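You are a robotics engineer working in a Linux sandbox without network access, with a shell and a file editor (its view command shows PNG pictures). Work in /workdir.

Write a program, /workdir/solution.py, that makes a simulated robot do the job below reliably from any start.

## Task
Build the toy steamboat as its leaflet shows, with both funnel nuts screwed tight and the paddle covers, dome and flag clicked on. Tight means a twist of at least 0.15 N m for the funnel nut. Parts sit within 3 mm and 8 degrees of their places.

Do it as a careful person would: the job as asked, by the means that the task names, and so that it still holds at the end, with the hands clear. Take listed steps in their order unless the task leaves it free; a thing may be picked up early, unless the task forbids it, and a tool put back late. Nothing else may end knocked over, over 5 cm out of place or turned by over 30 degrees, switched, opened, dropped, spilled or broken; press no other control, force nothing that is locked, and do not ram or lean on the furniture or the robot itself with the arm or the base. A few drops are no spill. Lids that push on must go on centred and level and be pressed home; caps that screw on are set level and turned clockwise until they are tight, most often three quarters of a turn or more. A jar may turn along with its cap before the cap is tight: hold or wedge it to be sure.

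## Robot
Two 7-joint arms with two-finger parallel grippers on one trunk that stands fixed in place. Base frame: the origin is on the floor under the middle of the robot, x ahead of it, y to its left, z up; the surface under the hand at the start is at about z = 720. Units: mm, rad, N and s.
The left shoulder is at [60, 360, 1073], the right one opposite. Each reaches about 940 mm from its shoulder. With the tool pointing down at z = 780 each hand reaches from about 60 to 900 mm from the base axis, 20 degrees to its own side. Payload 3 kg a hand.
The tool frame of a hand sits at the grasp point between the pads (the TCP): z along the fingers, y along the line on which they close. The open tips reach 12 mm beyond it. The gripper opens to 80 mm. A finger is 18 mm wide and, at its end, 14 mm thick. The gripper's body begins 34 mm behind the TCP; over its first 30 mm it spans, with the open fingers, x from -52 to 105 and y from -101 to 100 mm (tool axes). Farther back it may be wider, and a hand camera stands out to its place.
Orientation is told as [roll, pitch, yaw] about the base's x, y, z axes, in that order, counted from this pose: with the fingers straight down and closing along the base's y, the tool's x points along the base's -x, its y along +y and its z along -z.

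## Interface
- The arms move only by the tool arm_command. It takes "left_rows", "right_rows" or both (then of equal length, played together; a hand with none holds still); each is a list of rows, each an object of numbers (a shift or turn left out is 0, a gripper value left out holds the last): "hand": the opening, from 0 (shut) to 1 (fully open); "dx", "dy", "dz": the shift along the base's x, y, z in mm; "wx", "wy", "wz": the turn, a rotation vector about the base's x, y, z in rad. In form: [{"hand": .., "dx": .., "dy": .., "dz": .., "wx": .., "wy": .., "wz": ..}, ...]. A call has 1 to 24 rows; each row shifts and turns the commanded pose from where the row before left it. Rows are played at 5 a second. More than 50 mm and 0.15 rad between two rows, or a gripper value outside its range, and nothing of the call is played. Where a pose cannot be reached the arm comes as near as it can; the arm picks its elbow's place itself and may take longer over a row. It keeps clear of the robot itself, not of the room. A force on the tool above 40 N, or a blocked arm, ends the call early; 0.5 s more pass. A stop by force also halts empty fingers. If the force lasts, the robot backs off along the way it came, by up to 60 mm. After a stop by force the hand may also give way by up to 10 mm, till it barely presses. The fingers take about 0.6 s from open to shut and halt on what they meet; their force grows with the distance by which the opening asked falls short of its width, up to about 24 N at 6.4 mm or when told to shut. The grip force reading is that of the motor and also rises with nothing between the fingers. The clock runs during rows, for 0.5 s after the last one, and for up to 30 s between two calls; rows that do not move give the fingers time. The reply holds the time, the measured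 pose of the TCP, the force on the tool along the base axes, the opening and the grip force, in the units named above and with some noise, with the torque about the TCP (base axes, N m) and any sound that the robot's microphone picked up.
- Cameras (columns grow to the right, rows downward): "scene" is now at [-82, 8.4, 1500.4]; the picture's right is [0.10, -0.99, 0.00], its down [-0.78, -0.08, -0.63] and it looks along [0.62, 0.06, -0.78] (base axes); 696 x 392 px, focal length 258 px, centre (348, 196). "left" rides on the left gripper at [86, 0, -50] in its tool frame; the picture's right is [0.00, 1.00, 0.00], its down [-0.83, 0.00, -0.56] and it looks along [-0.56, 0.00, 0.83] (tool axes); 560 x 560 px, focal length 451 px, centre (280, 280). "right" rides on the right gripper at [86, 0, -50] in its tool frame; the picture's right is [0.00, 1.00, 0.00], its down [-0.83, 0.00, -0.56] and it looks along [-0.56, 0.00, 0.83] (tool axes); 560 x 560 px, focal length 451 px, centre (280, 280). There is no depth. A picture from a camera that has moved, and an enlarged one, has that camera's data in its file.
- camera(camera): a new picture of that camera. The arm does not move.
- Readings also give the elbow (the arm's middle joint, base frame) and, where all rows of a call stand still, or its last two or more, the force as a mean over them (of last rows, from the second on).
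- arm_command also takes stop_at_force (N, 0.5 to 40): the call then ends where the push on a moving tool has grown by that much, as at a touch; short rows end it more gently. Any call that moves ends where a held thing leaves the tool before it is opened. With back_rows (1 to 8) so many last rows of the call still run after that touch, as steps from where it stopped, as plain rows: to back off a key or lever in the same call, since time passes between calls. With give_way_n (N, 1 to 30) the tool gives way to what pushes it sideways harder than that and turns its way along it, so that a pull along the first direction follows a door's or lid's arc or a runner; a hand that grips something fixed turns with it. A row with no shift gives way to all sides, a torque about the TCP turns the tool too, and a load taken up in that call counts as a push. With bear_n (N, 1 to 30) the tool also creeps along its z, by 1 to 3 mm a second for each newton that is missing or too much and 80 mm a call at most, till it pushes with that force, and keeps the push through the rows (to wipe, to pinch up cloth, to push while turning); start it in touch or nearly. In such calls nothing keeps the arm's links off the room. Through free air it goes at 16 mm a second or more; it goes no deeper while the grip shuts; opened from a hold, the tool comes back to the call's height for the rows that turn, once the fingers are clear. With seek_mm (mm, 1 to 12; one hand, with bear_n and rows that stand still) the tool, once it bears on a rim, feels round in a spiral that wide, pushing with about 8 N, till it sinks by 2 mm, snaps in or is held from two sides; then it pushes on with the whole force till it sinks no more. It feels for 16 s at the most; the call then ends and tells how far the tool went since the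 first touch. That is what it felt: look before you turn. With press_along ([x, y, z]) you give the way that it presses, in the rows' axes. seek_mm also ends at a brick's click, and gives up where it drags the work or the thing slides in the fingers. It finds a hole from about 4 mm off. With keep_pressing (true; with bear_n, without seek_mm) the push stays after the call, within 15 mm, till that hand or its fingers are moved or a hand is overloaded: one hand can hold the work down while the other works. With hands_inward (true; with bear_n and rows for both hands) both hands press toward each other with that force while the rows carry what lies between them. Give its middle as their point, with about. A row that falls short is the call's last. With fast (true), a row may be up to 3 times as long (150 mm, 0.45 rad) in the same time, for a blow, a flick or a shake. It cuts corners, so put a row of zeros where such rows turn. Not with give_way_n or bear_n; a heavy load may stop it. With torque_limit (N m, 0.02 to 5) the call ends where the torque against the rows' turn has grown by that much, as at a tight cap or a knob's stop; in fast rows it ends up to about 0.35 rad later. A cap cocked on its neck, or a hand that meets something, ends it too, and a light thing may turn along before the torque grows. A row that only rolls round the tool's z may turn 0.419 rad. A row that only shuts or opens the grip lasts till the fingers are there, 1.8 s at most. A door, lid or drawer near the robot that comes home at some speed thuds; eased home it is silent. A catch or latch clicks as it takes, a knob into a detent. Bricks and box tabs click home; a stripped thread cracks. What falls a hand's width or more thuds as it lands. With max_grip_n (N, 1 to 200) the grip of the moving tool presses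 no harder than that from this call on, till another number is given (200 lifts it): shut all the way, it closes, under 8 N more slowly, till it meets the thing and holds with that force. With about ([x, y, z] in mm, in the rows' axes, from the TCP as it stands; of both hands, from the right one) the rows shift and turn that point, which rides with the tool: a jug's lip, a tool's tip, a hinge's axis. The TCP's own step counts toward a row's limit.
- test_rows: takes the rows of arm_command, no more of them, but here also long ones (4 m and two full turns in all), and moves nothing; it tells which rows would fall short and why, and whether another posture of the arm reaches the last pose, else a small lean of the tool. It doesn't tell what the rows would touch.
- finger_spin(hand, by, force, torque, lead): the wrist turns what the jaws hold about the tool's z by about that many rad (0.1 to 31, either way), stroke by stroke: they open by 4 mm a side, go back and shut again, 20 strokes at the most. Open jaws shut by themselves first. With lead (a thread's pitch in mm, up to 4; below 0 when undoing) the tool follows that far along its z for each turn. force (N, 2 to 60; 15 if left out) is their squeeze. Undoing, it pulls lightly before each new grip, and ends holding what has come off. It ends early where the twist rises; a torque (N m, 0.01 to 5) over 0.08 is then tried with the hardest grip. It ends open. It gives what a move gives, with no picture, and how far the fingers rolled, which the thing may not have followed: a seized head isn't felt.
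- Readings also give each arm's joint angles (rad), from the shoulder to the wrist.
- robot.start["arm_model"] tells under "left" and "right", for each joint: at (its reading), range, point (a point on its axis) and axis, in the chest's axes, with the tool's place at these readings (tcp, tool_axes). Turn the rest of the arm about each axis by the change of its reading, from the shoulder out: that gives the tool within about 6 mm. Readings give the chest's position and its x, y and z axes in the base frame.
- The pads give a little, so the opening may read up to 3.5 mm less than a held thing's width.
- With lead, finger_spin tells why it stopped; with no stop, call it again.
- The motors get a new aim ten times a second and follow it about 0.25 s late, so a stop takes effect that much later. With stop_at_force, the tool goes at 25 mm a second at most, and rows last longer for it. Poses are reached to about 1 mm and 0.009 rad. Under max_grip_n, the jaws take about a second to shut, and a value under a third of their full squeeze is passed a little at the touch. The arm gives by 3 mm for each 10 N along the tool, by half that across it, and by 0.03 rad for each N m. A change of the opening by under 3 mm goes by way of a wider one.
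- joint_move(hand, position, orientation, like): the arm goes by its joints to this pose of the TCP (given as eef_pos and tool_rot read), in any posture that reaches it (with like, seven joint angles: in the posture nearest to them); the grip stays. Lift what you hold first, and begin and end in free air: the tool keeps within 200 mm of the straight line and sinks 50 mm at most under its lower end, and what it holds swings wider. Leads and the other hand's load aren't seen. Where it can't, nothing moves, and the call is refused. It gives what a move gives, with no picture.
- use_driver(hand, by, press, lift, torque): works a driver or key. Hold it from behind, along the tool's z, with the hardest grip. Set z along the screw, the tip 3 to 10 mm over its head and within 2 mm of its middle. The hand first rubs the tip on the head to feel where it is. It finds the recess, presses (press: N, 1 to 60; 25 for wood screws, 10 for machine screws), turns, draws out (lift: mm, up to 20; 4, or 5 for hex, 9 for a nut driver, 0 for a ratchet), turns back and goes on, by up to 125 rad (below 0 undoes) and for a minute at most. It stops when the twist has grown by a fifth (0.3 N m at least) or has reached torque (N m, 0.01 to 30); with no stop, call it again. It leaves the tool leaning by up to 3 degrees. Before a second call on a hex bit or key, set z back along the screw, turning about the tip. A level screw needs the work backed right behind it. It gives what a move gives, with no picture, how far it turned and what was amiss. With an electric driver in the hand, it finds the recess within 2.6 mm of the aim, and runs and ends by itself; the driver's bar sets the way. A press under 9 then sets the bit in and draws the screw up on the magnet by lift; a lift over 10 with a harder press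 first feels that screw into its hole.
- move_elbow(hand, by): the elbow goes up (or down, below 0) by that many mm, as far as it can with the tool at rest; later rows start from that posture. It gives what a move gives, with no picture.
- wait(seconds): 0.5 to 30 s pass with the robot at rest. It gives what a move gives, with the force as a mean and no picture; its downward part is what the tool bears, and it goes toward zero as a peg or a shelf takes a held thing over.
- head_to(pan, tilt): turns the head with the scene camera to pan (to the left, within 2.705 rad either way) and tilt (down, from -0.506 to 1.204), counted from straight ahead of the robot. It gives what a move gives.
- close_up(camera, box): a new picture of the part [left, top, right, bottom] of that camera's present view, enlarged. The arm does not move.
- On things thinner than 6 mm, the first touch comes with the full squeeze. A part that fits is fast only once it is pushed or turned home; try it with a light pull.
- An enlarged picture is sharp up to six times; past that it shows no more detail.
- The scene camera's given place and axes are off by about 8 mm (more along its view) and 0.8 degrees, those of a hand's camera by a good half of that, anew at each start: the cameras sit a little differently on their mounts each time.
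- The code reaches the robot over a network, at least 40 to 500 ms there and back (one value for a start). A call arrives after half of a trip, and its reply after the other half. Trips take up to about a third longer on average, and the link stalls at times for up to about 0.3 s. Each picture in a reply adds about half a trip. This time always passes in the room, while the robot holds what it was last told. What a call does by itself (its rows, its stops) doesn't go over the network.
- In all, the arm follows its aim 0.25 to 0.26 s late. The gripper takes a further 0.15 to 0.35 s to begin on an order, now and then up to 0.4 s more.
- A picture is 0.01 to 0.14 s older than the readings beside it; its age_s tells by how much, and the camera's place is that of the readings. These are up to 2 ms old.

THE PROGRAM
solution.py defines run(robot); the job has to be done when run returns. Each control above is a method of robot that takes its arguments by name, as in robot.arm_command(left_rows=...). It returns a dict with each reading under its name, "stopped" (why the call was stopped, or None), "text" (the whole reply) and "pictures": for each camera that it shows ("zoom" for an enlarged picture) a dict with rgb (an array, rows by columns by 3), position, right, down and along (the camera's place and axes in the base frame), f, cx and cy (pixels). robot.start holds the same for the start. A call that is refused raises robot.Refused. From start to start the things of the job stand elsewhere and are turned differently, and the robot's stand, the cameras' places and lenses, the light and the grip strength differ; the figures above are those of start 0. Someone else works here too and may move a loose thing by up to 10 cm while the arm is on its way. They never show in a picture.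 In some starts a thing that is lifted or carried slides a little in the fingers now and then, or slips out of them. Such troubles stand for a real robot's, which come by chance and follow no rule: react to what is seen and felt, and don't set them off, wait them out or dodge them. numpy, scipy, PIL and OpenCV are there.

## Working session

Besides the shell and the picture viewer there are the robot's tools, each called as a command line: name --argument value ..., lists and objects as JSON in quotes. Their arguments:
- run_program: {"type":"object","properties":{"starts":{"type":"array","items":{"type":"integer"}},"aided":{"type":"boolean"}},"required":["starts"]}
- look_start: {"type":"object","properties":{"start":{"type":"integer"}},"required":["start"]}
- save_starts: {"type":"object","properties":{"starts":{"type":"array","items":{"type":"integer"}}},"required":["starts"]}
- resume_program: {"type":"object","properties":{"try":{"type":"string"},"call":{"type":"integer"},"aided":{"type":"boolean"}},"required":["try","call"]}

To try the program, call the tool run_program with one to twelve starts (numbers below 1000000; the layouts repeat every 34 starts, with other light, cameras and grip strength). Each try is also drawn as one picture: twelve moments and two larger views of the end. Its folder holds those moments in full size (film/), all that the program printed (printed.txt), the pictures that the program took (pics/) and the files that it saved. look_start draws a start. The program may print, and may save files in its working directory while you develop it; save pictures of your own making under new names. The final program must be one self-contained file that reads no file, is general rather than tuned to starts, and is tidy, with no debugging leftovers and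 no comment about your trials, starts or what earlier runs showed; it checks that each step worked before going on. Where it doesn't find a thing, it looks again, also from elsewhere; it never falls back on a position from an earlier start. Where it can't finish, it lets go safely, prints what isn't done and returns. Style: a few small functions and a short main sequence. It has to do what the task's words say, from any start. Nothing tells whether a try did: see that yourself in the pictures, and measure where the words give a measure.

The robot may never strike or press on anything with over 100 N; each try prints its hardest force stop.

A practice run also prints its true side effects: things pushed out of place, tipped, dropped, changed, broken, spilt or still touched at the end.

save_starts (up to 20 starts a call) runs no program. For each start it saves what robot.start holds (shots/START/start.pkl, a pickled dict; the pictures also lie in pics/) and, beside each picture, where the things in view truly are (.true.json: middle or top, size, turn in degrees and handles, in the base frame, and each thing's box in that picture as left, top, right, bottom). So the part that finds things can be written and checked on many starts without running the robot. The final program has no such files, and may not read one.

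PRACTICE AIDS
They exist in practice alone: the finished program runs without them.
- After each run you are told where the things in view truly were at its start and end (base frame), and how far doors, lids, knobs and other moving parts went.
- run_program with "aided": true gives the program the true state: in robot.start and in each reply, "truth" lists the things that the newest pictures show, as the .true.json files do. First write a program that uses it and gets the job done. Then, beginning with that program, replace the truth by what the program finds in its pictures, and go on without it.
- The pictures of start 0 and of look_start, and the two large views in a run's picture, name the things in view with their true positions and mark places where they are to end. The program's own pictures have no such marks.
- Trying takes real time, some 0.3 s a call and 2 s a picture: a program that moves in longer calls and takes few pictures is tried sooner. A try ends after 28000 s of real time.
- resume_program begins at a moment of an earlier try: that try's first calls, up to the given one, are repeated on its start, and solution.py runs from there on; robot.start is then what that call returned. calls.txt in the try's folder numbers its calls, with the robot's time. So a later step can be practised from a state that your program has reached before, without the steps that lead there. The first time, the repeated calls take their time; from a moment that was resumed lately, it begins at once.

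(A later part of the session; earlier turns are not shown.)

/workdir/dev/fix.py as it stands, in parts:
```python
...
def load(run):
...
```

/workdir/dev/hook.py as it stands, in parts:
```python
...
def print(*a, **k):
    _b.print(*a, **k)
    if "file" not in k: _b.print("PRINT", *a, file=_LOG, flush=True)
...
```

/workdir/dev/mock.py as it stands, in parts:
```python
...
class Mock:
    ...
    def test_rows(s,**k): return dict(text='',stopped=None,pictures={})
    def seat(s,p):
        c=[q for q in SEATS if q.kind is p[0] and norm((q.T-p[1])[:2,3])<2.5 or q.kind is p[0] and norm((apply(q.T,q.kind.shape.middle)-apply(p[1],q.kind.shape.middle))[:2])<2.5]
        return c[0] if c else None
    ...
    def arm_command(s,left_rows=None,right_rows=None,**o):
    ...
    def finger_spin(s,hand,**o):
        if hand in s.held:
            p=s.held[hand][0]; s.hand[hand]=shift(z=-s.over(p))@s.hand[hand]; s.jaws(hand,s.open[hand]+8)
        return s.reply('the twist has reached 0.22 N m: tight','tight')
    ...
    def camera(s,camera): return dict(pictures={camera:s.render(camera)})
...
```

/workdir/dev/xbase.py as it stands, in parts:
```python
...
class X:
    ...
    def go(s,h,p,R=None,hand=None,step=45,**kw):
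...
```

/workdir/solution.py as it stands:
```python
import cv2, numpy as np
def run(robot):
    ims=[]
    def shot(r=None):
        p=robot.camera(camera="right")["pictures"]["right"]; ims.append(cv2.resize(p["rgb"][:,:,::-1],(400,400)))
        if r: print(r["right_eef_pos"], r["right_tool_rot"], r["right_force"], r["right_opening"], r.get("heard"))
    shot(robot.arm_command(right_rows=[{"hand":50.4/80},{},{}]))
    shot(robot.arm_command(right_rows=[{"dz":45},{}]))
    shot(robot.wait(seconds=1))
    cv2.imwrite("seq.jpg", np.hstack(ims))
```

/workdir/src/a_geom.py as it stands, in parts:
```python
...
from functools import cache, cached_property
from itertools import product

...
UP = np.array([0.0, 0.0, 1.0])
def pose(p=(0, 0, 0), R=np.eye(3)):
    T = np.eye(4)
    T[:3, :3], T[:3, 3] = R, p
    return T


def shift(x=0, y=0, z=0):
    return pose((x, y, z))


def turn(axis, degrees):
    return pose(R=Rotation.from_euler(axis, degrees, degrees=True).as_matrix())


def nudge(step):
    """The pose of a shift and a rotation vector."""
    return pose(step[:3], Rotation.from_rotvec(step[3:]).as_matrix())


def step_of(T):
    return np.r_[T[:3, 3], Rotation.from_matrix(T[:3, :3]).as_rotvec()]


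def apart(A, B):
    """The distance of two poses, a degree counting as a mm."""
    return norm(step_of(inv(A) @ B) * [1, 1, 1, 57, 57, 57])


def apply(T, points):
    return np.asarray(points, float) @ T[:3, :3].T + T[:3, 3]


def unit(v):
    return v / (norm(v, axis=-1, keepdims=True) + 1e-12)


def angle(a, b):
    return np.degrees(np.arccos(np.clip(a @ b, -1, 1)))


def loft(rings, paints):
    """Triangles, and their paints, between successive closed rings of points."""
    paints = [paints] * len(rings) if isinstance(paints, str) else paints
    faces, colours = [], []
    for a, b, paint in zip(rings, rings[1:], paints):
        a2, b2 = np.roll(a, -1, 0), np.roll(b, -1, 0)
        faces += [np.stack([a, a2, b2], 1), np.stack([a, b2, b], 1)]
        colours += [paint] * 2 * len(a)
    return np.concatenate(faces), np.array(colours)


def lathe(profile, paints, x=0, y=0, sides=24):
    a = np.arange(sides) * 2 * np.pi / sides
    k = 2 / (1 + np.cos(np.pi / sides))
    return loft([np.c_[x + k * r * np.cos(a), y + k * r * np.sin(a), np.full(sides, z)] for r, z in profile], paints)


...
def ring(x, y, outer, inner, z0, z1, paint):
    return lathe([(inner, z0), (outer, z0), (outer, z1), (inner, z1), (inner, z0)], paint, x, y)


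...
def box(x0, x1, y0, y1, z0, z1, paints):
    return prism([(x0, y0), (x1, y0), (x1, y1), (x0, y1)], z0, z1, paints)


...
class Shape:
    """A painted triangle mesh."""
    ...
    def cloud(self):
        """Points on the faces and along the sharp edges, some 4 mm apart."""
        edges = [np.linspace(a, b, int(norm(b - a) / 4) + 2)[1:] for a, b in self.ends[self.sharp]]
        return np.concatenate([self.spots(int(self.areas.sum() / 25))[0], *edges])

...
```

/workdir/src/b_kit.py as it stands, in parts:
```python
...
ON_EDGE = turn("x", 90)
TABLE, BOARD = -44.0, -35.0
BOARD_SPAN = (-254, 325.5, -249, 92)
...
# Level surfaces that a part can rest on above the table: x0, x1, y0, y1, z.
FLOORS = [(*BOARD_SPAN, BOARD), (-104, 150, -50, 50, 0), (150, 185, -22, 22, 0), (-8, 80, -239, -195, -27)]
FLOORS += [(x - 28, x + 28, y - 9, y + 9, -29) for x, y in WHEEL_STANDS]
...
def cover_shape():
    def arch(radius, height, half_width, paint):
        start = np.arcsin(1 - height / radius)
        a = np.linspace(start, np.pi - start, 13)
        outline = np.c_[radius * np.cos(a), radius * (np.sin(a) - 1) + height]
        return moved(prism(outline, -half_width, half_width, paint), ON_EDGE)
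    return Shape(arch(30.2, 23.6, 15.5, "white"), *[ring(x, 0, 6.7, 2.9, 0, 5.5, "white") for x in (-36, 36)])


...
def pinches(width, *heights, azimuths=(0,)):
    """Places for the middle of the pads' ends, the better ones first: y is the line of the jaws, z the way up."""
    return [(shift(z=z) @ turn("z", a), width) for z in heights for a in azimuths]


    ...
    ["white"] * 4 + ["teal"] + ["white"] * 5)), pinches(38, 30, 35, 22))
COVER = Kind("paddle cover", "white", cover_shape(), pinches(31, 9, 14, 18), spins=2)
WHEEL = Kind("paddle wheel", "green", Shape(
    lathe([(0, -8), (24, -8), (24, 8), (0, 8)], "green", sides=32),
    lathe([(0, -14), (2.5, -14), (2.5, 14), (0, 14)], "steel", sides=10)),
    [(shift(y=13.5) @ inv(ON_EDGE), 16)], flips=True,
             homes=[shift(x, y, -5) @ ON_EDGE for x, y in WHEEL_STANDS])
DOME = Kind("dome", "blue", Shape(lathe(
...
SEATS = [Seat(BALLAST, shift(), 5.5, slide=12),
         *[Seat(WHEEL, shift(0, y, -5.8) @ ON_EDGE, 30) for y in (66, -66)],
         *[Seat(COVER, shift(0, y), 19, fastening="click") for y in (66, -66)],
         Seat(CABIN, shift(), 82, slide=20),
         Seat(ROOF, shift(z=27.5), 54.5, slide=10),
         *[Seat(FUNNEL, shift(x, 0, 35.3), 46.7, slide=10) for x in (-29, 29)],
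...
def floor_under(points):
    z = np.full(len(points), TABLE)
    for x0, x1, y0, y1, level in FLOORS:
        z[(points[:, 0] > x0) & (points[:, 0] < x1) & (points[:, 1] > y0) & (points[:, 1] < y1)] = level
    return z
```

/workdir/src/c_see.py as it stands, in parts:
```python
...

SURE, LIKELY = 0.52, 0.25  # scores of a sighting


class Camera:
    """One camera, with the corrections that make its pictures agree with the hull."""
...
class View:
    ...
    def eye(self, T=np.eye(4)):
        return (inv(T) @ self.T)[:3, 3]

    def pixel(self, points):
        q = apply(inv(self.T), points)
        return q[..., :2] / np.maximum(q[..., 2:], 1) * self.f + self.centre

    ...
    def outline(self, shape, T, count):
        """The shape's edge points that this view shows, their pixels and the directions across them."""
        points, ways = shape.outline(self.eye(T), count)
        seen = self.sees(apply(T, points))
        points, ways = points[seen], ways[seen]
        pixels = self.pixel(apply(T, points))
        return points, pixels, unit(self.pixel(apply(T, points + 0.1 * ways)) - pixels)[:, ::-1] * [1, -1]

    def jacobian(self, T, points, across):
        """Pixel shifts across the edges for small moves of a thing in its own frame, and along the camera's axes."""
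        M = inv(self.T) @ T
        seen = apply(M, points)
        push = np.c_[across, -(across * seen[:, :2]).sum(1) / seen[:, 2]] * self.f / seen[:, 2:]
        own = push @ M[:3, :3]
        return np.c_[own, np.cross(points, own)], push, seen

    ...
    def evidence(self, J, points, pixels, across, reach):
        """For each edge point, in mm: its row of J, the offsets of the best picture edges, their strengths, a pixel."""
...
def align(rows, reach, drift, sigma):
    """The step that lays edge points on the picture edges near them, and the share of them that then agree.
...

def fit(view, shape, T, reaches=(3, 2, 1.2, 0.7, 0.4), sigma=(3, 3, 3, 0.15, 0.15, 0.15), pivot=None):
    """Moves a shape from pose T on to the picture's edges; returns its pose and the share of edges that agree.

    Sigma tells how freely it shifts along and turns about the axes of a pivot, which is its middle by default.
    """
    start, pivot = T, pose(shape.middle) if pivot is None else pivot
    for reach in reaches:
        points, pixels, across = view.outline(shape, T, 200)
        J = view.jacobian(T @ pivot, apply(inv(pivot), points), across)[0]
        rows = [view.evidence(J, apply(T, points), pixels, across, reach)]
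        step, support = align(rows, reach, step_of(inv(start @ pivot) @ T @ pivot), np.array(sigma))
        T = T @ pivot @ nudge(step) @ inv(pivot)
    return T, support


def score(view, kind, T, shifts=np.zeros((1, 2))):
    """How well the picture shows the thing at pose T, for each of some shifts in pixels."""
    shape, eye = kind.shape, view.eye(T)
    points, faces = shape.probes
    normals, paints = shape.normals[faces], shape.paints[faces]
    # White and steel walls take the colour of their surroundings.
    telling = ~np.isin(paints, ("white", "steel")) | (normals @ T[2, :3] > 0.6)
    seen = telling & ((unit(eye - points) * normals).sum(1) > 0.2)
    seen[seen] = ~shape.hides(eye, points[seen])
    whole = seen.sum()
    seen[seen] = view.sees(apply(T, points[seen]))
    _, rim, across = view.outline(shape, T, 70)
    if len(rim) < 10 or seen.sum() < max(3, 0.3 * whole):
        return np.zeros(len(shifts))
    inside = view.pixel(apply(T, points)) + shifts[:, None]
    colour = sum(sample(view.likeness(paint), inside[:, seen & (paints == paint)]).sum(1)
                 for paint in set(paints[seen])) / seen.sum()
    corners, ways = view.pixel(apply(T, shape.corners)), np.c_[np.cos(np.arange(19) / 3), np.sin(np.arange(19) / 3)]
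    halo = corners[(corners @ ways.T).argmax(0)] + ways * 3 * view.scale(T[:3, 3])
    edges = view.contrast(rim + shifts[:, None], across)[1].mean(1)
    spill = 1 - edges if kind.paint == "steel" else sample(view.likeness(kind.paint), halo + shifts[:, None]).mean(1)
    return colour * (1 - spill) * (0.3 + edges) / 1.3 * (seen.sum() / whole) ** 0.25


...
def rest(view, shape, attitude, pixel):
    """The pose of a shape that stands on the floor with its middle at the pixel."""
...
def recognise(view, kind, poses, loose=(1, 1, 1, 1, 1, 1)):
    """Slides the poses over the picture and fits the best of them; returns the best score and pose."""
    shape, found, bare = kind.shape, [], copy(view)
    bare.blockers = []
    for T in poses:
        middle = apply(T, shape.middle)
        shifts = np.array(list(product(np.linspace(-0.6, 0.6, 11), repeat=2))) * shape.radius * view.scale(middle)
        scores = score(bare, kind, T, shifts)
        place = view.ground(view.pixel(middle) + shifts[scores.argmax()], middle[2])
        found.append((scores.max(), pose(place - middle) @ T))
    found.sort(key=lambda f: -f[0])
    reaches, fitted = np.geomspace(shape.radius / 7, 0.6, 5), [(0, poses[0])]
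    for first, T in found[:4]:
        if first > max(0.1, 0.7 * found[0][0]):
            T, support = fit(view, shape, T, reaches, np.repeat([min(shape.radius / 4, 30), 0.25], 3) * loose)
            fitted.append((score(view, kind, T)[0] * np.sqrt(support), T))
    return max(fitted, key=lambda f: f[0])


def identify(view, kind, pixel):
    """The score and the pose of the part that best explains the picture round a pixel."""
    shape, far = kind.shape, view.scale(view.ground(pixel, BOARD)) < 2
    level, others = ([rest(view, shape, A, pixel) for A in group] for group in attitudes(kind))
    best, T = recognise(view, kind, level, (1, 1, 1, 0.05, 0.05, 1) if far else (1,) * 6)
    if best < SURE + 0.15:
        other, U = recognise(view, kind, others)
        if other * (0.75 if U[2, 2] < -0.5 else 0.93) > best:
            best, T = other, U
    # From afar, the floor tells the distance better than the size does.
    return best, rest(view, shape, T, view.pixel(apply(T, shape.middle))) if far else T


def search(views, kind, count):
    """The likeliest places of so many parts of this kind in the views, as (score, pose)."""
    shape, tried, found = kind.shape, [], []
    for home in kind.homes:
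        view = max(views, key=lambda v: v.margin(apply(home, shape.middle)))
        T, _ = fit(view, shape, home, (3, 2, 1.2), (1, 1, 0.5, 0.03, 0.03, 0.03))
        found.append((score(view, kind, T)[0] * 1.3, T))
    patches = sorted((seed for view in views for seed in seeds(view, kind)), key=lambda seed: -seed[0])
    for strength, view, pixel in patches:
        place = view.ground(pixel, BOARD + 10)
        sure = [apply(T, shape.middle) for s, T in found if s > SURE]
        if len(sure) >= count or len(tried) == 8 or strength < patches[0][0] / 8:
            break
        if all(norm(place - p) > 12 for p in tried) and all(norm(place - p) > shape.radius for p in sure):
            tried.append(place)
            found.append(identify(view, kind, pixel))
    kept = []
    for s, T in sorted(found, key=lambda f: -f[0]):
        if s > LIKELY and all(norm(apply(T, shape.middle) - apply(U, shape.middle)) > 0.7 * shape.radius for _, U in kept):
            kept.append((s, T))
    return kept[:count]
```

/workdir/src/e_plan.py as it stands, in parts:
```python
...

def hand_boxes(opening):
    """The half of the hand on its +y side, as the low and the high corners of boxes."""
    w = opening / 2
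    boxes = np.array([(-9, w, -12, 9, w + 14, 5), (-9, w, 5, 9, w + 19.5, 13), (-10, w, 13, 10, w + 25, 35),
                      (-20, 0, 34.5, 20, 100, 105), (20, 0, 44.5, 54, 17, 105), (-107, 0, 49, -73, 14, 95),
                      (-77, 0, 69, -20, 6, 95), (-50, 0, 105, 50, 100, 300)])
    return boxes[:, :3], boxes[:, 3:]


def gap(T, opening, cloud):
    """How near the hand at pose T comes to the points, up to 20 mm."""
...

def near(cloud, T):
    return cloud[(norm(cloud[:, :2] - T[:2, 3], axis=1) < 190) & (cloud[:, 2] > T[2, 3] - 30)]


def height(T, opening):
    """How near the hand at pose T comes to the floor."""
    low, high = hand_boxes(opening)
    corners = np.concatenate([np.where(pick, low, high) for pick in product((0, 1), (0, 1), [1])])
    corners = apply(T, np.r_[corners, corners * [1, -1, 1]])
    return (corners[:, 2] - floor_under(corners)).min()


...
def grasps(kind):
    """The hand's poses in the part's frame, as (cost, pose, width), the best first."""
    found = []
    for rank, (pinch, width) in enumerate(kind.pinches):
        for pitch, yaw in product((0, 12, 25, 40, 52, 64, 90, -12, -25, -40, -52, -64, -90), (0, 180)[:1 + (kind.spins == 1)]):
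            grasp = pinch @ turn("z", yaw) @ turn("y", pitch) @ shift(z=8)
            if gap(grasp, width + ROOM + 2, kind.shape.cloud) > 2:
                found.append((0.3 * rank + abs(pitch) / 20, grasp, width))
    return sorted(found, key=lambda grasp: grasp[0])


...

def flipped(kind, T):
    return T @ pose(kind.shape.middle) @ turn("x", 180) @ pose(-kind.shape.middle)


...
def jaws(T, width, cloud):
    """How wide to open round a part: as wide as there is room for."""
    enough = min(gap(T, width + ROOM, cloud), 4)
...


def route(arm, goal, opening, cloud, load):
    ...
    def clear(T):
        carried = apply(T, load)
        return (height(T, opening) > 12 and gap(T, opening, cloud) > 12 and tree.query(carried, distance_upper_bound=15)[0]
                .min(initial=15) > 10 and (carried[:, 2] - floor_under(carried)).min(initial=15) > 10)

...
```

```bash
cd /workdir; cp -r src /tmp/src_v1
cat dev/mock.py; cat dev/p1.py dev/s5.py
```

```text
"""Offline smoke test: python dev/mock.py [seed] [first last] ; runs solution.py (dev build) on a crude kinematic world in /tmp/mock."""
import os,sys,pickle,time,glob
os.environ['OMP_NUM_THREADS']='1'
seed=int(sys.argv[1]) if len(sys.argv)>1 else 0
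os.makedirs('/tmp/mock%d'%seed,exist_ok=True); os.chdir('/tmp/mock%d'%seed); [os.remove(f) for f in glob.glob('*')]
exec(open('/workdir/solution.py').read())
if len(sys.argv)>3: _FROM,_TO=int(sys.argv[2]),int(sys.argv[3])
TROUBLE=os.environ.get('TROUBLE','')
rng=np.random.default_rng(seed)
COL=dict(yellow=(225,170,40),orange=(225,110,35),brown=(105,62,36),red=(180,45,45),green=(30,100,50),blue=(60,100,180),teal=(70,135,170),purple=(115,60,150),black=(35,35,35),white=(235,233,228),paper=(220,218,210),steel=(190,190,190),deck=(225,195,145),wood=(180,135,85),grey=(135,135,135),hand=(50,45,45))
F=shift(628,95.5,764.4)@turn('z',-90); CAM=CAMERA_IN_HAND@turn('x',180)@turn('z',-90)
KINDS={k.name:k for k in SEARCH_ORDER}
TAB=Shape(box(-520,560,-290,380,TABLE-5,TABLE,'wood'))
class Mock:
    class Refused(Exception): pass
    def __init__(s):
        s.parts=[[KINDS[n],T] for n,T in pickle.load(open('/workdir/dev/parts0.pkl','rb'))]
        for p in s.parts:
            if p[0] is WHEEL: p[1]=min(WHEEL.homes,key=lambda h:norm((h-p[1])[:3,3]))
            elif p[0] is COVER and p[1][0,3]>-260: p[1]=shift(-190,-20,BOARD)
            elif p[0] is NUT and p[1][2,2]<.95: p[1]=shift(160,-130,BOARD)
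            elif p[0] is BUOYS[1]: p[1]=shift(437,-186,TABLE)
            if 'lie' in TROUBLE and p[0] in (BALLAST,FUNNEL,HOUSE,DUCK,FLAG): p[1]=s.lay(p[0],p[1][:2,3]+[0,30*(p[1][1,3]<-240)])
        s.hand={'left':shift(592,315,981),'right':shift(521,-120,1013)}; s.open={'left':80,'right':80}; s.held={}; s.t=0; s.fast=set()
        st=pickle.load(open('/workdir/shots/0/start.pkl','rb')); s.start=s.reply()
        s.head=pose((-82,0,1500),np.array([[0,-1,0],[-np.sin(.8),0,-np.cos(.8)],[np.cos(.8),0,-np.sin(.8)]]).T)
    def lay(s,k,xy):
        R=turn('zxz',(rng.choice([90,270]) if k.spins else 0,90,rng.uniform(0,360))); c=apply(R,k.shape.corners); m=apply(R,k.shape.middle)
        return shift(xy[0]-m[0],xy[1]-m[1],floor_under(np.array([[*xy,0]]))[0]-c[:,2].min())@R
    def reply(s,stopped=None,text=''):
        r=dict(time_s=s.t,stopped=stopped,text=text,pictures={})
        for h,T in s.hand.items():
            r.update({h+'_eef_pos':list(T[:3,3]),h+'_tool_rot':list(Rotation.from_matrix(T[:3,:3]).as_euler('xyz')),h+'_opening':s.open[h],h+'_force':[0,0,0.],h+'_wrist_torque':[0,0,0.]})
        return r
    def head_to(s,pan,tilt): return s.reply()
    def wait(s,seconds): return s.reply()
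    def test_rows(s,**k): return dict(text='',stopped=None,pictures={})
    def seat(s,p):
        c=[q for q in SEATS if q.kind is p[0] and norm((q.T-p[1])[:2,3])<2.5 or q.kind is p[0] and norm((apply(q.T,q.kind.shape.middle)-apply(p[1],q.kind.shape.middle))[:2])<2.5]
        return c[0] if c else None
    def over(s,p):
        q=s.seat(p); c=apply(p[1],p[0].shape.corners)
        if q: return c[:,2].min()-apply(q.T,p[0].shape.corners)[:,2].min()
        return c[:,2].min()-floor_under(c.mean(0)[None])[0] if p[0] is not WHEEL else 9
    def jaws(s,h,o):
        H=inv(F)@s.hand[h]
        if h in s.held:
            if o<s.open[h]+1: return
            p=s.held.pop(h)[0]; p[1]=shift(z=-s.over(p))@p[1]
        if o<s.open[h]:
            for p in s.parts:
                c=apply(inv(H)@p[1],p[0].shape.cloud); c=c[(abs(c[:,0])<9)&(c[:,2]>-12)&(c[:,2]<6)&(abs(c[:,1])<s.open[h]/2+.5)]
                if len(c) and np.ptp(c[:,1])>o:
                    G=shift(y=-(c[:,1].max()+c[:,1].min())/2)@inv(H)@p[1]; s.held[h]=[p,G]; p[1]=H@G; o=np.ptp(c[:,1])-.3; break
        s.open[h]=o
    def arm_command(s,left_rows=None,right_rows=None,**o):
        h='left' if left_rows else 'right'; rows=left_rows or right_rows; assert 0<len(rows)<=24; s.t+=.5; text=''
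        for r in rows:
            d=np.array([r.get(k,0) for k in('dx','dy','dz','wx','wy','wz')]); assert norm(d[:3])<=50 and norm(d[3:])<=.15,r; s.t+=.2
            T=s.hand[h]; s.hand[h]=pose(T[:3,3]+d[:3],nudge(d)[:3,:3]@T[:3,:3])
            if 'hand' in r: assert 0<=r['hand']<=1; s.jaws(h,r['hand']*80)
            if h in s.held:
                p,G=s.held[h]
                if 'slide' in TROUBLE and norm(d[:2])>15 and rng.random()<.06: G=s.held[h][1]=shift(z=-rng.uniform(0,3))@turn('y',rng.normal(0,6))@G; _p('MOCK slide')
                p[1]=inv(F)@s.hand[h]@G
                if 'drop' in TROUBLE and norm(d[:2])>15 and rng.random()<.04 and p[0] not in (WHEEL,COVER,ROOF,CABIN) and p[1][1,3]<-110:
                    s.held.pop(h); s.open[h]=0; p[1]=s.lay(p[0],p[1][:2,3]) if p[0].shape.corners[:,2].max()>20 else shift(*p[1][:2,3],floor_under(p[1][None,:3,3])[0]); _p('MOCK drop'); return s.reply('the held thing left the tool')
                q=s.seat(p); stop=0
                if q and q.fastening=='screw' and id(p) not in s.fast: stop=6
                if d[2]<0 and s.over(p)<stop:
                    s.hand[h]=shift(z=stop-s.over(p))@s.hand[h]; p[1]=inv(F)@s.hand[h]@G
                    return s.reply('force','sound: a click' if q and q.fastening=='click' and o.get('stop_at_force',0)>10 else '')
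            elif 'move' in TROUBLE and norm(d[:2])>15 and rng.random()<.01:
                p=[p for p in s.parts if not s.seat(p) and not p[0].homes]
                if p: p=p[rng.integers(len(p))]; U=shift(*rng.normal(0,40,2))@p[1]
                if p and U[1,3]>-260 and U[1,3]<-110 and all(norm((U-q[1])[:2,3])>70 for q in s.parts if q is not p): p[1]=U; p[1]=shift(z=-s.over(p))@U; _p('MOCK move',p[0].name)
        return s.reply(text=text)
    def finger_spin(s,hand,**o):
        if hand in s.held:
            p=s.held[hand][0]; s.hand[hand]=shift(z=-s.over(p))@s.hand[hand]; s.jaws(hand,s.open[hand]+8)
        return s.reply('the twist has reached 0.22 N m: tight','tight')
    def render(s,name,box=None):
        T,f,c,size=(s.head,258,np.array([348,196.]),np.array([696,392])) if name=='scene' else (s.hand[name]@CAM,451,np.array([280,280.]),np.array([560,560]))
        if box:
            assert 0<=box[0]<box[2]<=size[0] and 0<=box[1]<box[3]<=size[1]
            k=700/max(box[2]-box[0],box[3]-box[1]); f*=k; c=(c-box[:2])*k; size=np.round(np.subtract(box[2:],box[:2])*k).astype(int)
        E=inv(F)@T; items=[(TAB,np.eye(4)),(FIXTURES,np.eye(4)),(LEAFLET.shape,shift(-13,136,TABLE))]+[(k.shape,U) for k,U in s.parts]
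        if name!='scene': items+=[(FINGER,inv(F)@s.hand[name]@turn('z',a)@shift(y=s.open[name]/2)) for a in(0,180)]
        W,H=size*2; im=np.full((H,W,3),170,np.uint8); Z=np.zeros((H,W),np.float32)
        for sh,U in items:
            m=sh.facing((inv(U)@E)[:3,3]); Q=apply(inv(E)@U,sh.faces[m]); N=sh.normals[m]@U[:3,:3].T
            for q,n,pt in zip(Q,N,sh.paints[m]):
                nn=np.cross(q[1]-q[0],q[2]-q[0]); nn/=nn@q[0]
                if q[:,2].min()<8:
                    out=[]
                    for a,b in zip(q,np.roll(q,-1,0)):
                        if a[2]>=8: out.append(a)
                        if (a[2]>=8)!=(b[2]>=8): out.append(a+(b-a)*(8-a[2])/(b[2]-a[2]))
                    if len(out)<3: continue
                    q=np.array(out)
                u=(q[:,:2]/q[:,2:]*f+c)*2-.5; lo=np.maximum(np.floor(u.min(0)),0).astype(int); hi=np.minimum(np.ceil(u.max(0))+1,[W,H]).astype(int)
                if (hi<=lo).any(): continue
                x,y=np.arange(lo[0],hi[0],dtype=np.float32)[None],np.arange(lo[1],hi[1],dtype=np.float32)[:,None]
                mask=np.ones((len(y),x.shape[1]),bool)
                for a,b in zip(u,np.roll(u,-1,0)): mask&=np.float32(b[0]-a[0])*(y-np.float32(a[1]))<=np.float32(b[1]-a[1])*(x-np.float32(a[0]))+1e-3
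                z=np.float32(nn[0]/f)*((x+.5)/2-np.float32(c[0]))+np.float32(nn[1]/f)*((y+.5)/2-np.float32(c[1]))+np.float32(nn[2]); Zs=Z[lo[1]:hi[1],lo[0]:hi[0]]
                mask&=z>Zs; Zs[mask]=z[mask]; im[lo[1]:hi[1],lo[0]:hi[0]][mask]=np.array(COL[pt])*(.72+.28*n[2]+.08*n[0])
        rgb=cv2.resize(im,tuple(size),interpolation=cv2.INTER_AREA)
        return dict(rgb=rgb,position=T[:3,3]+(name!='scene')*np.array([1,.5,-1]),right=T[:3,0],down=T[:3,1],along=T[:3,2],f=f,cx=c[0],cy=c[1])
    def camera(s,camera): return dict(pictures={camera:s.render(camera)})
    def close_up(s,camera,box): return dict(pictures={'zoom':s.render(camera,box)})
m=Mock(); t=time.time(); run(m)
print('mock: %.0fs real, %.0fs sim; not seated:'%(time.time()-t,m.t),[p[0].name for p in m.parts if not m.seat(p) or abs(m.over(p))>1])
exec(open('/workdir/dev/lib.py').read())
st=pickle.load(open('/workdir/shots/0/start.pkl','rb'))
class R: start=st
job=Job(R)
cam,V,info=scene(RUNS[0]); job.leaflet=shift(-13,136,TABLE)
for a in job.arms: a.camera.frame=cam.frame; a.sight=.6
job.parts=[Part([k for k in SEARCH_ORDER if k.name==n][0],T) for n,T in pickle.load(open("/tmp/parts0.pkl","rb"))]
for seat in SEATS:
    t=time.time(); part=[p for p in job.parts if p.kind is seat.kind and not p.seated][0]
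    pl=job.plan(part,[seat])
    if pl:
        job.busy=pl.arm
        c,_,rise=best_hold(pl.arm,pl.grasp,pl.width+ROOM,[pl.end],job.cloud(part),seat.slide)
        print(seat.kind.name,pl.arm.side,step_of(pl.grasp),'take',step_of(pl.start@pl.grasp),'put',step_of(pl.end@pl.grasp),'rise',rise,'gap %.1f'%gap(shift(z=rise)@pl.end@pl.grasp,pl.width+ROOM,job.cloud(part)),'%.1fs'%(time.time()-t))
    else: print(seat.kind.name,'NONE','%.1fs'%(time.time()-t))
    part.T,part.seated=seat.T,True
exec(open('/workdir/dev/lib.py').read())
names={'ballast weight':'ballast','steamboat cabin':'cabin','cabin roof':'roof','steamboat funnel':'funnel','steamboat wheelhouse':'wheelhouse','steamboat mast':'mast','duck captain':'duck'}
def one(run):
    t0=time.time(); cam,V,info=scene(run); cam.balance(V); O=info['O']; ims=[]; out=run[-7:]
    v=(scene(run,('hull',))[1] or scene(run,('wide',))[1])[0]; v.camera=cam
    sl,TL=recognise(v,LEAFLET,[shift(x,140,TABLE)@turn('z',a) for a in range(-24,25,4) for x in (-20,80)],(2,2,.01,.01,.01,1))
    out+=f' leaf {sl:.2f} {step_of(TL)[[0,1,2,5]]}'
    known=[(FIXTURES,I4),(LEAFLET.shape,TL)]
    for v in V: v.blockers=known
    for kind in SEARCH_ORDER:
        n=2 if kind in (WHEEL,COVER,FUNNEL,NUT) else 1
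        keep=search(V,kind,n)
        
        if len(keep)<n or keep[-1][0]<.5: out+=f' | {kind.name} '+' '.join('%.2f'%s for s,_ in keep[:n])+(' MISSING' if len(keep)<n else '')
        for s,T in keep[:n]:
            m=apply(T,kind.shape.middle); tr=[np.array(t['centre'])-O for t in info['truth'] if names.get(t['name'],t['name'])==kind.name]
            e=min([norm(m-[-c[1],c[0],c[2]]) for c in tr] or [0])
            if e>6 and not(kind is COVER and e>40): out+=' | %s E%.0f'%(kind.name,e)
            v=max(V,key=lambda v:np.minimum(v.pixel(m),v.size-v.pixel(m)).min())
            ims.append(draw(v,[(kind.shape,T)],60,1.4,86,text='%.2f %d'%(s,angle(T[:3,2],UP))))
        known+=[(kind.shape,T) for s,T in keep[:n]]
    print(out,'%.0fs'%(time.time()-t0),flush=True)
    ims=[i for k,i in enumerate(ims) if k in (7,10,11,12,14,17,18)]; return ims+[np.zeros((86,86,3),np.uint8)]*(7-len(ims))
    return ims+[np.zeros((86,86,3),np.uint8)]*(19-len(ims))
if __name__=='__main__':
    from multiprocessing import Pool
    R=[RUNS[int(a)] for a in sys.argv[1:]] or RUNS
    mont(sum(Pool(2).map(one,R,1),[]),14)
```

```bash
cd /workdir; python - <<'E'
import re
def sub(f, a, b, n=1):
    s=open(f).read(); assert s.count(a)>=1, (f,a); open(f,'w').write(s.replace(a,b) if n==0 else s.replace(a,b,n))
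A='src/a_geom.py'
sub(A,"from itertools import product","from itertools import cycle, product")
sub(A,'''def loft(''','''def lean_of(T):
    """The rotation vector that takes the vertical to the pose's z."""
    return unit(np.array([-T[1, 2], T[0, 2], 0])) * np.arccos(np.clip(T[2, 2], -1, 1))


def about(point, T):
    """The move T, made about a point instead of the origin."""
    return pose(point) @ T @ pose(-point)


def loft(''')
B='src/b_kit.py'
sub(B,"FLOORS = [(*BOARD_SPAN, BOARD), (-104, 150, -50, 50, 0), (150, 185, -22, 22, 0), (-8, 80, -239, -195, -27)]",
"FLOORS = [(*BOARD_SPAN, BOARD), (-104, 150, -50, 50, 0), (150, 185, -22, 22, 0), (-42, 42, -82, 82, 0),\n          (-8, 80, -239, -195, -27)]")
sub(B,'''    return Shape(arch(30.2, 23.6, 15.5, "white"), *[ring(x, 0, 6.7, 2.9, 0, 5.5, "white") for x in (-36, 36)])''',
'''    ears = [ring(x, 0, 6.7, 2.9, 0, 5.5, "white") for x in (-36, 36)]
    return Shape(arch(30.2, 23.6, 15.5, "white"), arch(30.22, 23.62, 13.1, "white"), *ears)''')
sub(B,'''pinches(31, 9, 14, 18), spins=2)''','''pinches(31, 9, 14, 18), spins=2)''')
sub(B,'''    lathe([(0, -8), (24, -8), (24, 8), (0, 8)], "green", sides=32),
    lathe([(0, -14), (2.5, -14), (2.5, 14), (0, 14)], "steel", sides=10)),
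    [(shift(y=13.5) @ inv(ON_EDGE), 16)], flips=True,
             homes=''','''    *[lathe([(0, -z), (r, -z), (r, z), (0, z)], "green", sides=32) for r, z in ((24, 8), (24.02, 6.3))],
    lathe([(0, -14), (2.5, -14), (2.5, 14), (0, 14)], "steel", sides=10)),
    [(shift(y=13.5) @ inv(ON_EDGE), 16), (np.eye(4), 48)], flips=True,
    homes=''')
C='src/c_see.py'
s=open(C).read()
a=s.index('def fit('); b=s.index('def score(')
s=s[:a]+'''def fit(views, shape, T, reaches, sigma, pivot=None):
    """Moves a shape from pose T on to the pictures' edges; returns the share of edges that agree, and its pose.

    Sigma tells how freely it shifts along and turns about the axes of a pivot. By default these are the hull's
    axes at the shape's middle.
    """
    start, pivot = T, pose(shape.middle, T[:3, :3].T) if pivot is None else pivot
    for reach in reaches:
        rows = []
        for view in views:
            points, pixels, across = view.outline(shape, T, 200)
            J = view.jacobian(T @ pivot, apply(inv(pivot), points), across)[0]
            rows.append(view.evidence(J, apply(T, points), pixels, across, reach))
        step, support = align(rows, reach, step_of(inv(start @ pivot) @ T @ pivot), np.array(sigma))
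        T = T @ pivot @ nudge(step) @ inv(pivot)
    return support, T


def pin_down(views, shape, T):
    """Fits a shape to near views from two sides. What is nearly level is taken for level, if that fits as well."""
    support, T = fit(views, shape, T, (4, 2.5, 1.5, 0.8, 0.5), (4, 4, 4, 0.15, 0.15, 0.15))
    lean = lean_of(T)
    spare = (norm(lean) + np.pi / 4) % (np.pi / 2) - np.pi / 4
    if abs(spare) < 0.2:
        level = about(apply(T, shape.middle), nudge(np.r_[0, 0, 0, -spare * unit(lean)])) @ T
        flat, level = fit(views, shape, level, (1.5, 0.8, 0.5), (3, 3, 3, 1e-4, 1e-4, 0.15))
        if flat > support - 0.03:
            return flat, level
    return support, T


'''+s[b:]
s=s.replace('''            T, support = fit(view, shape, T, reaches, np.repeat''','''            support, T = fit([view], shape, T, reaches, np.repeat''')
a=s.index('def identify('); b=s.index('def search(')
s=s[:a]+'''def identify(view, kind, pixel):
    """The score and the pose of the part that best explains the picture round a pixel."""
    shape = kind.shape
    level, others = ([rest(view, shape, A, pixel) for A in group] for group in attitudes(kind))
    best, T = recognise(view, kind, level, LEVEL)
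    if best < SURE + 0.15:
        other, U = recognise(view, kind, others)
        if other * (0.75 if U[2, 2] < -0.5 else 0.93) > best:
            best, T = other, U
    # The floor tells the distance better than the size does.
    return best, rest(view, shape, T, view.pixel(apply(T, shape.middle)))


'''+s[b:]
s=s.replace("T, _ = fit(view, shape, home, (3, 2, 1.2), (1, 1, 0.5, 0.03, 0.03, 0.03))","_, T = fit([view], shape, home, (3, 2, 1.2), (1, 1, 0.5, 0.03, 0.03, 0.03))")
s=s.replace("SURE, LIKELY = 0.52, 0.25  # scores of a sighting\n","SURE, LIKELY = 0.52, 0.25  # scores of a sighting\nLEVEL = (1, 1, 1, 0.05, 0.05, 1)  # the freedoms of a thing that keeps its lean\n")
open(C,'w').write(s)
E
cat > src/d_arm.py <<'E'
# ---------------------------------------------------------------- the arms

class Trouble(Exception):
    """A step has not worked."""


FINGER = Shape(box(-9.5, 9.5, 0, 14, -12.5, 5, "hand"), box(-10.5, 10.5, 0, 25, 5, 35, "hand"))
CAMERA_IN_HAND = shift(-86, 0, 50) @ turn("y", -34.2)  # its -z is the line of sight
ROOM = 5  # by how much the open jaws are wider than a part, at least
GIVE = 0.5  # mm by which the hand yields to a newton


def hand_pose(reply, side):
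    return pose(reply[side + "_eef_pos"], Rotation.from_euler("xyz", reply[side + "_tool_rot"]).as_matrix())


class Arm:
    """One arm with its hand and camera. Poses are those of the hand, in the hull's frame."""

    def __init__(self, robot, side, frame):
        self.robot, self.side, self.sign = robot, side, 1 if side == "left" else -1
        self.camera, self.shoulder = Camera(robot, side, frame), np.array([60, 360 * self.sign, 1073])
        self.sight, self.refused, self.heard = 1.0, [], ""
        self.note(robot.start)

    def note(self, reply):
        """Takes in the readings. They, and the aim that the motors were last given, are in the base frame."""
        self.reading, self.opening = hand_pose(reply, self.side), reply[self.side + "_opening"]
        force = np.array(reply[self.side + "_force"])
        self.pressing = norm(force) > 3
        self.aim = pose(-GIVE * force * self.pressing) @ self.reading
        self.heard += reply.get("heard") or ""
        return reply["stopped"]

    @property
    def T(self):
        return inv(self.camera.frame) @ self.reading

    @property
    def parking(self):
        return inv(self.camera.frame) @ shift(380, 600 * self.sign, 1080) @ turn("z", -20 * self.sign)

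    def fingers(self, width=0):
        return [(FINGER, self.T @ turn("z", a) @ shift(y=max(self.opening, width) / 2)) for a in (0, 180)]

    def yaw(self, T):
        """For a pose in the base frame: the yaw in the middle of the wrist's range, and the twist from there."""
        x, y, _ = T[:3, 3] + 200 * T[:3, 2] - self.shoulder
        middle = np.arctan2(y, x) - self.sign * np.pi / 4
        return middle, (np.arctan2(T[1, 0] - T[0, 1], T[0, 0] + T[1, 1]) - middle + np.pi) % (2 * np.pi) - np.pi

    def strain(self, T):
        """How awkward a pose is for this arm; infinite where it is out of reach."""
        lean = angle(UP, T[:3, 2])
        if lean > 66 or abs(T[2, 1]) > 0.45 or any(norm((T - U) * [40, 40, 40, 1]) < 12 for U in self.refused):
            return np.inf
        T = self.camera.frame @ T
        twist, change = abs(np.degrees(self.yaw(T)[1])), angle(T[:3, 0], self.reading[:3, 0])
        way = self.shoulder - apply(T, 207 * UP)
        reach = norm(way - 88 * unit(way - T[:3, 2] * (way @ T[:3, 2])))
        if twist > 150 or not 225 < reach < 715:
            return np.inf
        return (twist / 150) ** 4 + lean / 60 + max(0, 300 - reach, reach - 620) / 50 + min(change, 20) / 80

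    def path(self, poses, mm, radians):
        """The poses with steps between them, turning the way that the wrist can go."""
        stops = [np.r_[T[:3, 3], lean_of(T)[:2], sum(self.yaw(T))] for T in self.camera.frame @ poses]
        path = [poses[0]]
        for a, b in zip(stops, stops[1:]):
            count = int(max(norm((b - a)[:3]) / mm, (norm((b - a)[3:5]) + abs(b - a)[5]) / radians)) + 1
            for p in np.linspace(a, b, count + 1)[1:]:
                path.append(inv(self.camera.frame) @ nudge(np.r_[p[:5], 0]) @ turn("z", np.degrees(p[5])))
        return path

    def rows(self, poses, mm, radians):
        path = self.camera.frame @ self.path([inv(self.camera.frame) @ self.aim, *poses], mm, radians)
        steps = [np.r_[B[:3, 3] - A[:3, 3], step_of(B @ inv(A))[3:]] for A, B in zip(path, path[1:])]
        return [dict(zip(("dx", "dy", "dz", "wx", "wy", "wz"), step.tolist())) for step in steps]

    def reaches(self, *poses):
        """Whether the arm can go through the poses; the first one that it can't reach is remembered."""
        def short(count):
            reply = self.robot.test_rows(**{self.side + "_rows": self.rows(poses[:count], 600, 1.5)})
            return self.side + " hand would fall short" in reply

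        if not short(len(poses)):
            return True
        self.refused.append(next((T for count, T in enumerate(poses, 1) if short(count)), poses[-1]))
        return False

    def command(self, rows, goal=None, **options):
        """Plays rows that lead to a goal; returns why they were stopped, if they were."""
        for k in range(0, len(rows), 24):
            if stopped := self.note(self.robot.arm_command(**{self.side + "_rows": rows[k:k + 24]}, **options)):
                return stopped
        # A single arrival is off by chance; only a part of its error is worth making up for.
        if goal is not None and (self.pressing or apart(goal, self.T) < 3):
            self.aim = self.camera.frame @ goal @ nudge(0.35 * step_of(inv(goal) @ self.T) * (not self.pressing))

    def move(self, *poses, opening=None):
        rows = self.rows(poses, 45, 0.14)
        if opening is not None:
            rows[0]["hand"] = min(opening / 80, 1)
        stopped = self.command(rows + [{}], poses[-1])
        if stopped or apart(self.T, poses[-1]) > 8:
            raise Trouble(f"the {self.side} arm did not arrive: {stopped or 'it fell short'}")

    def ease(self):
        """Stops pressing."""
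        if self.pressing:
            self.command(self.rows([self.T], 4, 0.05) + [{}], self.T)

    def feel(self, T, force, mm=4):
        """Goes gently to a pose, or till it touches something; returns whether it did."""
        touched = bool(self.command(self.rows([T], mm, 0.05), T, stop_at_force=force)) or self.pressing
        self.ease()
        return touched

    def centre(self, T):
        """Goes gently to a pose, and tries again while it is off sideways; returns whether it touched something."""
        for _ in range(5):
            if self.feel(T, 5):
                return True
            if norm((self.T - T)[:2, 3]) < 0.55:
                break
        return False

    def seek(self):
        """Feels round for the hole under what the hand holds."""
        self.command([{}] * 3, bear_n=8, seek_mm=3, press_along=[0, 0, -1])
        self.ease()

    def grip(self, opening):
        self.command([{"hand": min(opening / 80, 1)}, {}, {}], inv(self.camera.frame) @ self.aim)

    def screw(self):
        """Turns what the jaws hold clockwise for a while; returns whether it has come tight."""
        stopped = self.note(self.robot.finger_spin(hand=self.side, by=25, force=20, torque=0.25, lead=1.8))
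        return "torque" in (stopped or "")


E
python - <<'E'
f='/workdir/src/e_plan.py'; s=open(f).read()
s=s.replace('''(-9, w, -12, 9, w + 14, 5), (-9, w, 5, 9, w + 19.5, 13), (-10, w, 13, 10, w + 25, 35),
                      (-20, 0, 34.5,''','''(-9, w, -12, 9, w + 14, 4), (-9, w, 4, 9, w + 17, 9), (-9, w, 9, 9, w + 20.5, 15),
                      (-10, w, 15, 10, w + 25, 35), (-20, 0, 34.5,''').replace('''(20, 0, 44.5, 54, 17, 105), (-107, 0, 49, -73, 14, 95),
                      (-77,''','''(20, 0, 44.5, 54, 17, 105),
                      (-107, 0, 49, -73, 14, 95), (-77,''')
a=s.index('def near('); b=s.index('def height(')
s=s[:a]+'''def near(cloud, T):
    return cloud[(norm(cloud[:, :2] - T[:2, 3], axis=1) < 190) & (cloud[:, 2] > T[2, 3] - 30)]


def clearance(points):
    """How near the points come to the floor."""
    return (points[:, 2] - floor_under(points)).min(initial=100)


'''+s[b:]
s=s.replace('''    corners = apply(T, np.r_[corners, corners * [1, -1, 1]])
    return (corners[:, 2] - floor_under(corners)).min()''','''    return clearance(apply(T, np.r_[corners, corners * [1, -1, 1]]))''')
s=s.replace('''        for pitch, yaw in product((0, 12, 25, 40, 52, 64, 90, -12, -25, -40, -52, -64, -90), (0, 180)[:1 + (kind.spins == 1)]):''',
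'''        for pitch, yaw in product(PITCHES, (0, 180) if kind.spins == 1 else [0]):''')
s=s.replace('''def hand_boxes(''','''PITCHES = (0, 12, 25, 40, 52, 64, 90, -12, -25, -40, -52, -64, -90)


def hand_boxes(''')
a=s.index('def flipped('); b=s.index('def jaws(')
s=s[:a]+'''def astray(kind, T, seat):
    """How far a part at pose T is from its pose in the seat, as a share of what is let pass."""
    degrees = max(angle(T[:3, k], seat[:3, k]) for k in ((0, 2) if kind.spins else [2]))
    return max(norm(apply(T - seat, kind.shape.middle)) / 2.5, degrees / 5.5)


def best_hold(arm, grasp, width, poses, cloud, slide, limit=np.inf):
    """Of a part's poses the one where the hand has the most ease and room: (cost, part's pose, hand's rise)."""
    best, opening = (limit, None, 0), width + ROOM
    for strain, T in sorted(((arm.strain(T @ grasp), T) for T in poses), key=lambda s: s[0]):
        for rise in np.arange(slide, -1, -1) if strain + 0.15 < best[0] else ():
            hand = shift(z=rise) @ T @ grasp
            if height(hand, opening) < 1 or (room := gap(hand, opening, cloud)) < 0.7:
                break
            cost = strain + rise / 4 + 1.5 / room
            if cost < best[0] and gap(hand @ shift(z=25), opening, cloud) > 0.7:
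                best = cost, T, rise
    return best if best[1] is not None else (np.inf, None, 0)


def free_spots(part, cloud):
    """The places on the board with the most room round them for a part, the nearer ones first."""
    radius = norm(part.kind.shape.corners[:, :2], axis=1).max()
    round_it = np.array(list(product((-radius, radius), (-radius, radius), [0])))
    spots = [p for p in product(range(-220, 301, 20), range(-210, 61, 20), [BOARD])
             if (floor_under(p + round_it) == BOARD).all()]
    room = cKDTree(cloud[cloud[:, 2] > BOARD + 2, :2]).query(np.array(spots)[:, :2])[0] - radius
    order = np.argsort(norm(spots - part.T[:3, 3], axis=1) / 30 - np.minimum(room, 45))
    return [spots[k] for k in order[:4] if room[k] > 8]


def best_rest(arm, kind, grasp, width, spots, cloud, limit=np.inf):
    """Where to stand a part that is held so, as nearly as it will sit in its seat: (cost, part's pose)."""
    wanted = angle(UP, next(seat for seat in SEATS if seat.kind is kind).T[:3, 2])
    attitudes = [pose(R=(turn("y", lean) @ inv(grasp))[:3, :3]) for lean in range(-64, 65)]
    tilts = np.array([abs(angle(UP, A[:3, 2]) - wanted) for A in attitudes])
    for k in sorted(range(tilts.argmin() % 6, len(tilts), 6), key=lambda k: tilts[k]):
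        corners = apply(attitudes[k], kind.shape.corners)
        standing = pose(-np.r_[corners.mean(0)[:2], corners[:, 2].min()]) @ attitudes[k]
        poses = [pose(spot) @ turn("z", a) @ standing for spot in spots for a in range(0, 360, 30)]
        cost, T, _ = best_hold(arm, grasp, width, poses, cloud, 0, limit - tilts[k] / 6)
        if T is not None:
            return cost + tilts[k] / 6, T
    return np.inf, None


'''+s[b:]
s=s.replace('''        return (height(T, opening) > 12 and gap(T, opening, cloud) > 12 and tree.query(carried, distance_upper_bound=15)[0]
                .min(initial=15) > 10 and (carried[:, 2] - floor_under(carried)).min(initial=15) > 10)''',
'''        return (height(T, opening) > 12 and clearance(carried) > 10 and gap(T, opening, cloud) > 12
                and np.isinf(tree.query(carried, distance_upper_bound=10)[0]).all())''')
open(f,'w').write(s)
E
grep -n "head_to\|'stopped'\|stopped" dev/xbase.py | head -5; python - <<'E'
import pickle
st=pickle.load(open('/workdir/shots/0/start.pkl','rb')); print([k for k in st])
E
```

```text
20:            if s.r["stopped"]: print("STOP",s.r["stopped"]); break
['stopped', 'text', 'time_s', 'left_eef_pos', 'left_tool_rot', 'left_force', 'left_wrist_torque', 'left_opening', 'left_grasp_force', 'left_joint angles', 'left_elbow', 'right_eef_pos', 'right_tool_rot', 'right_force', 'right_wrist_torque', 'right_opening', 'right_grasp_force', 'right_joint angles', 'right_elbow', 'chest position', 'chest axes', 'head pan, tilt', 'pictures', 'arm_model']
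```

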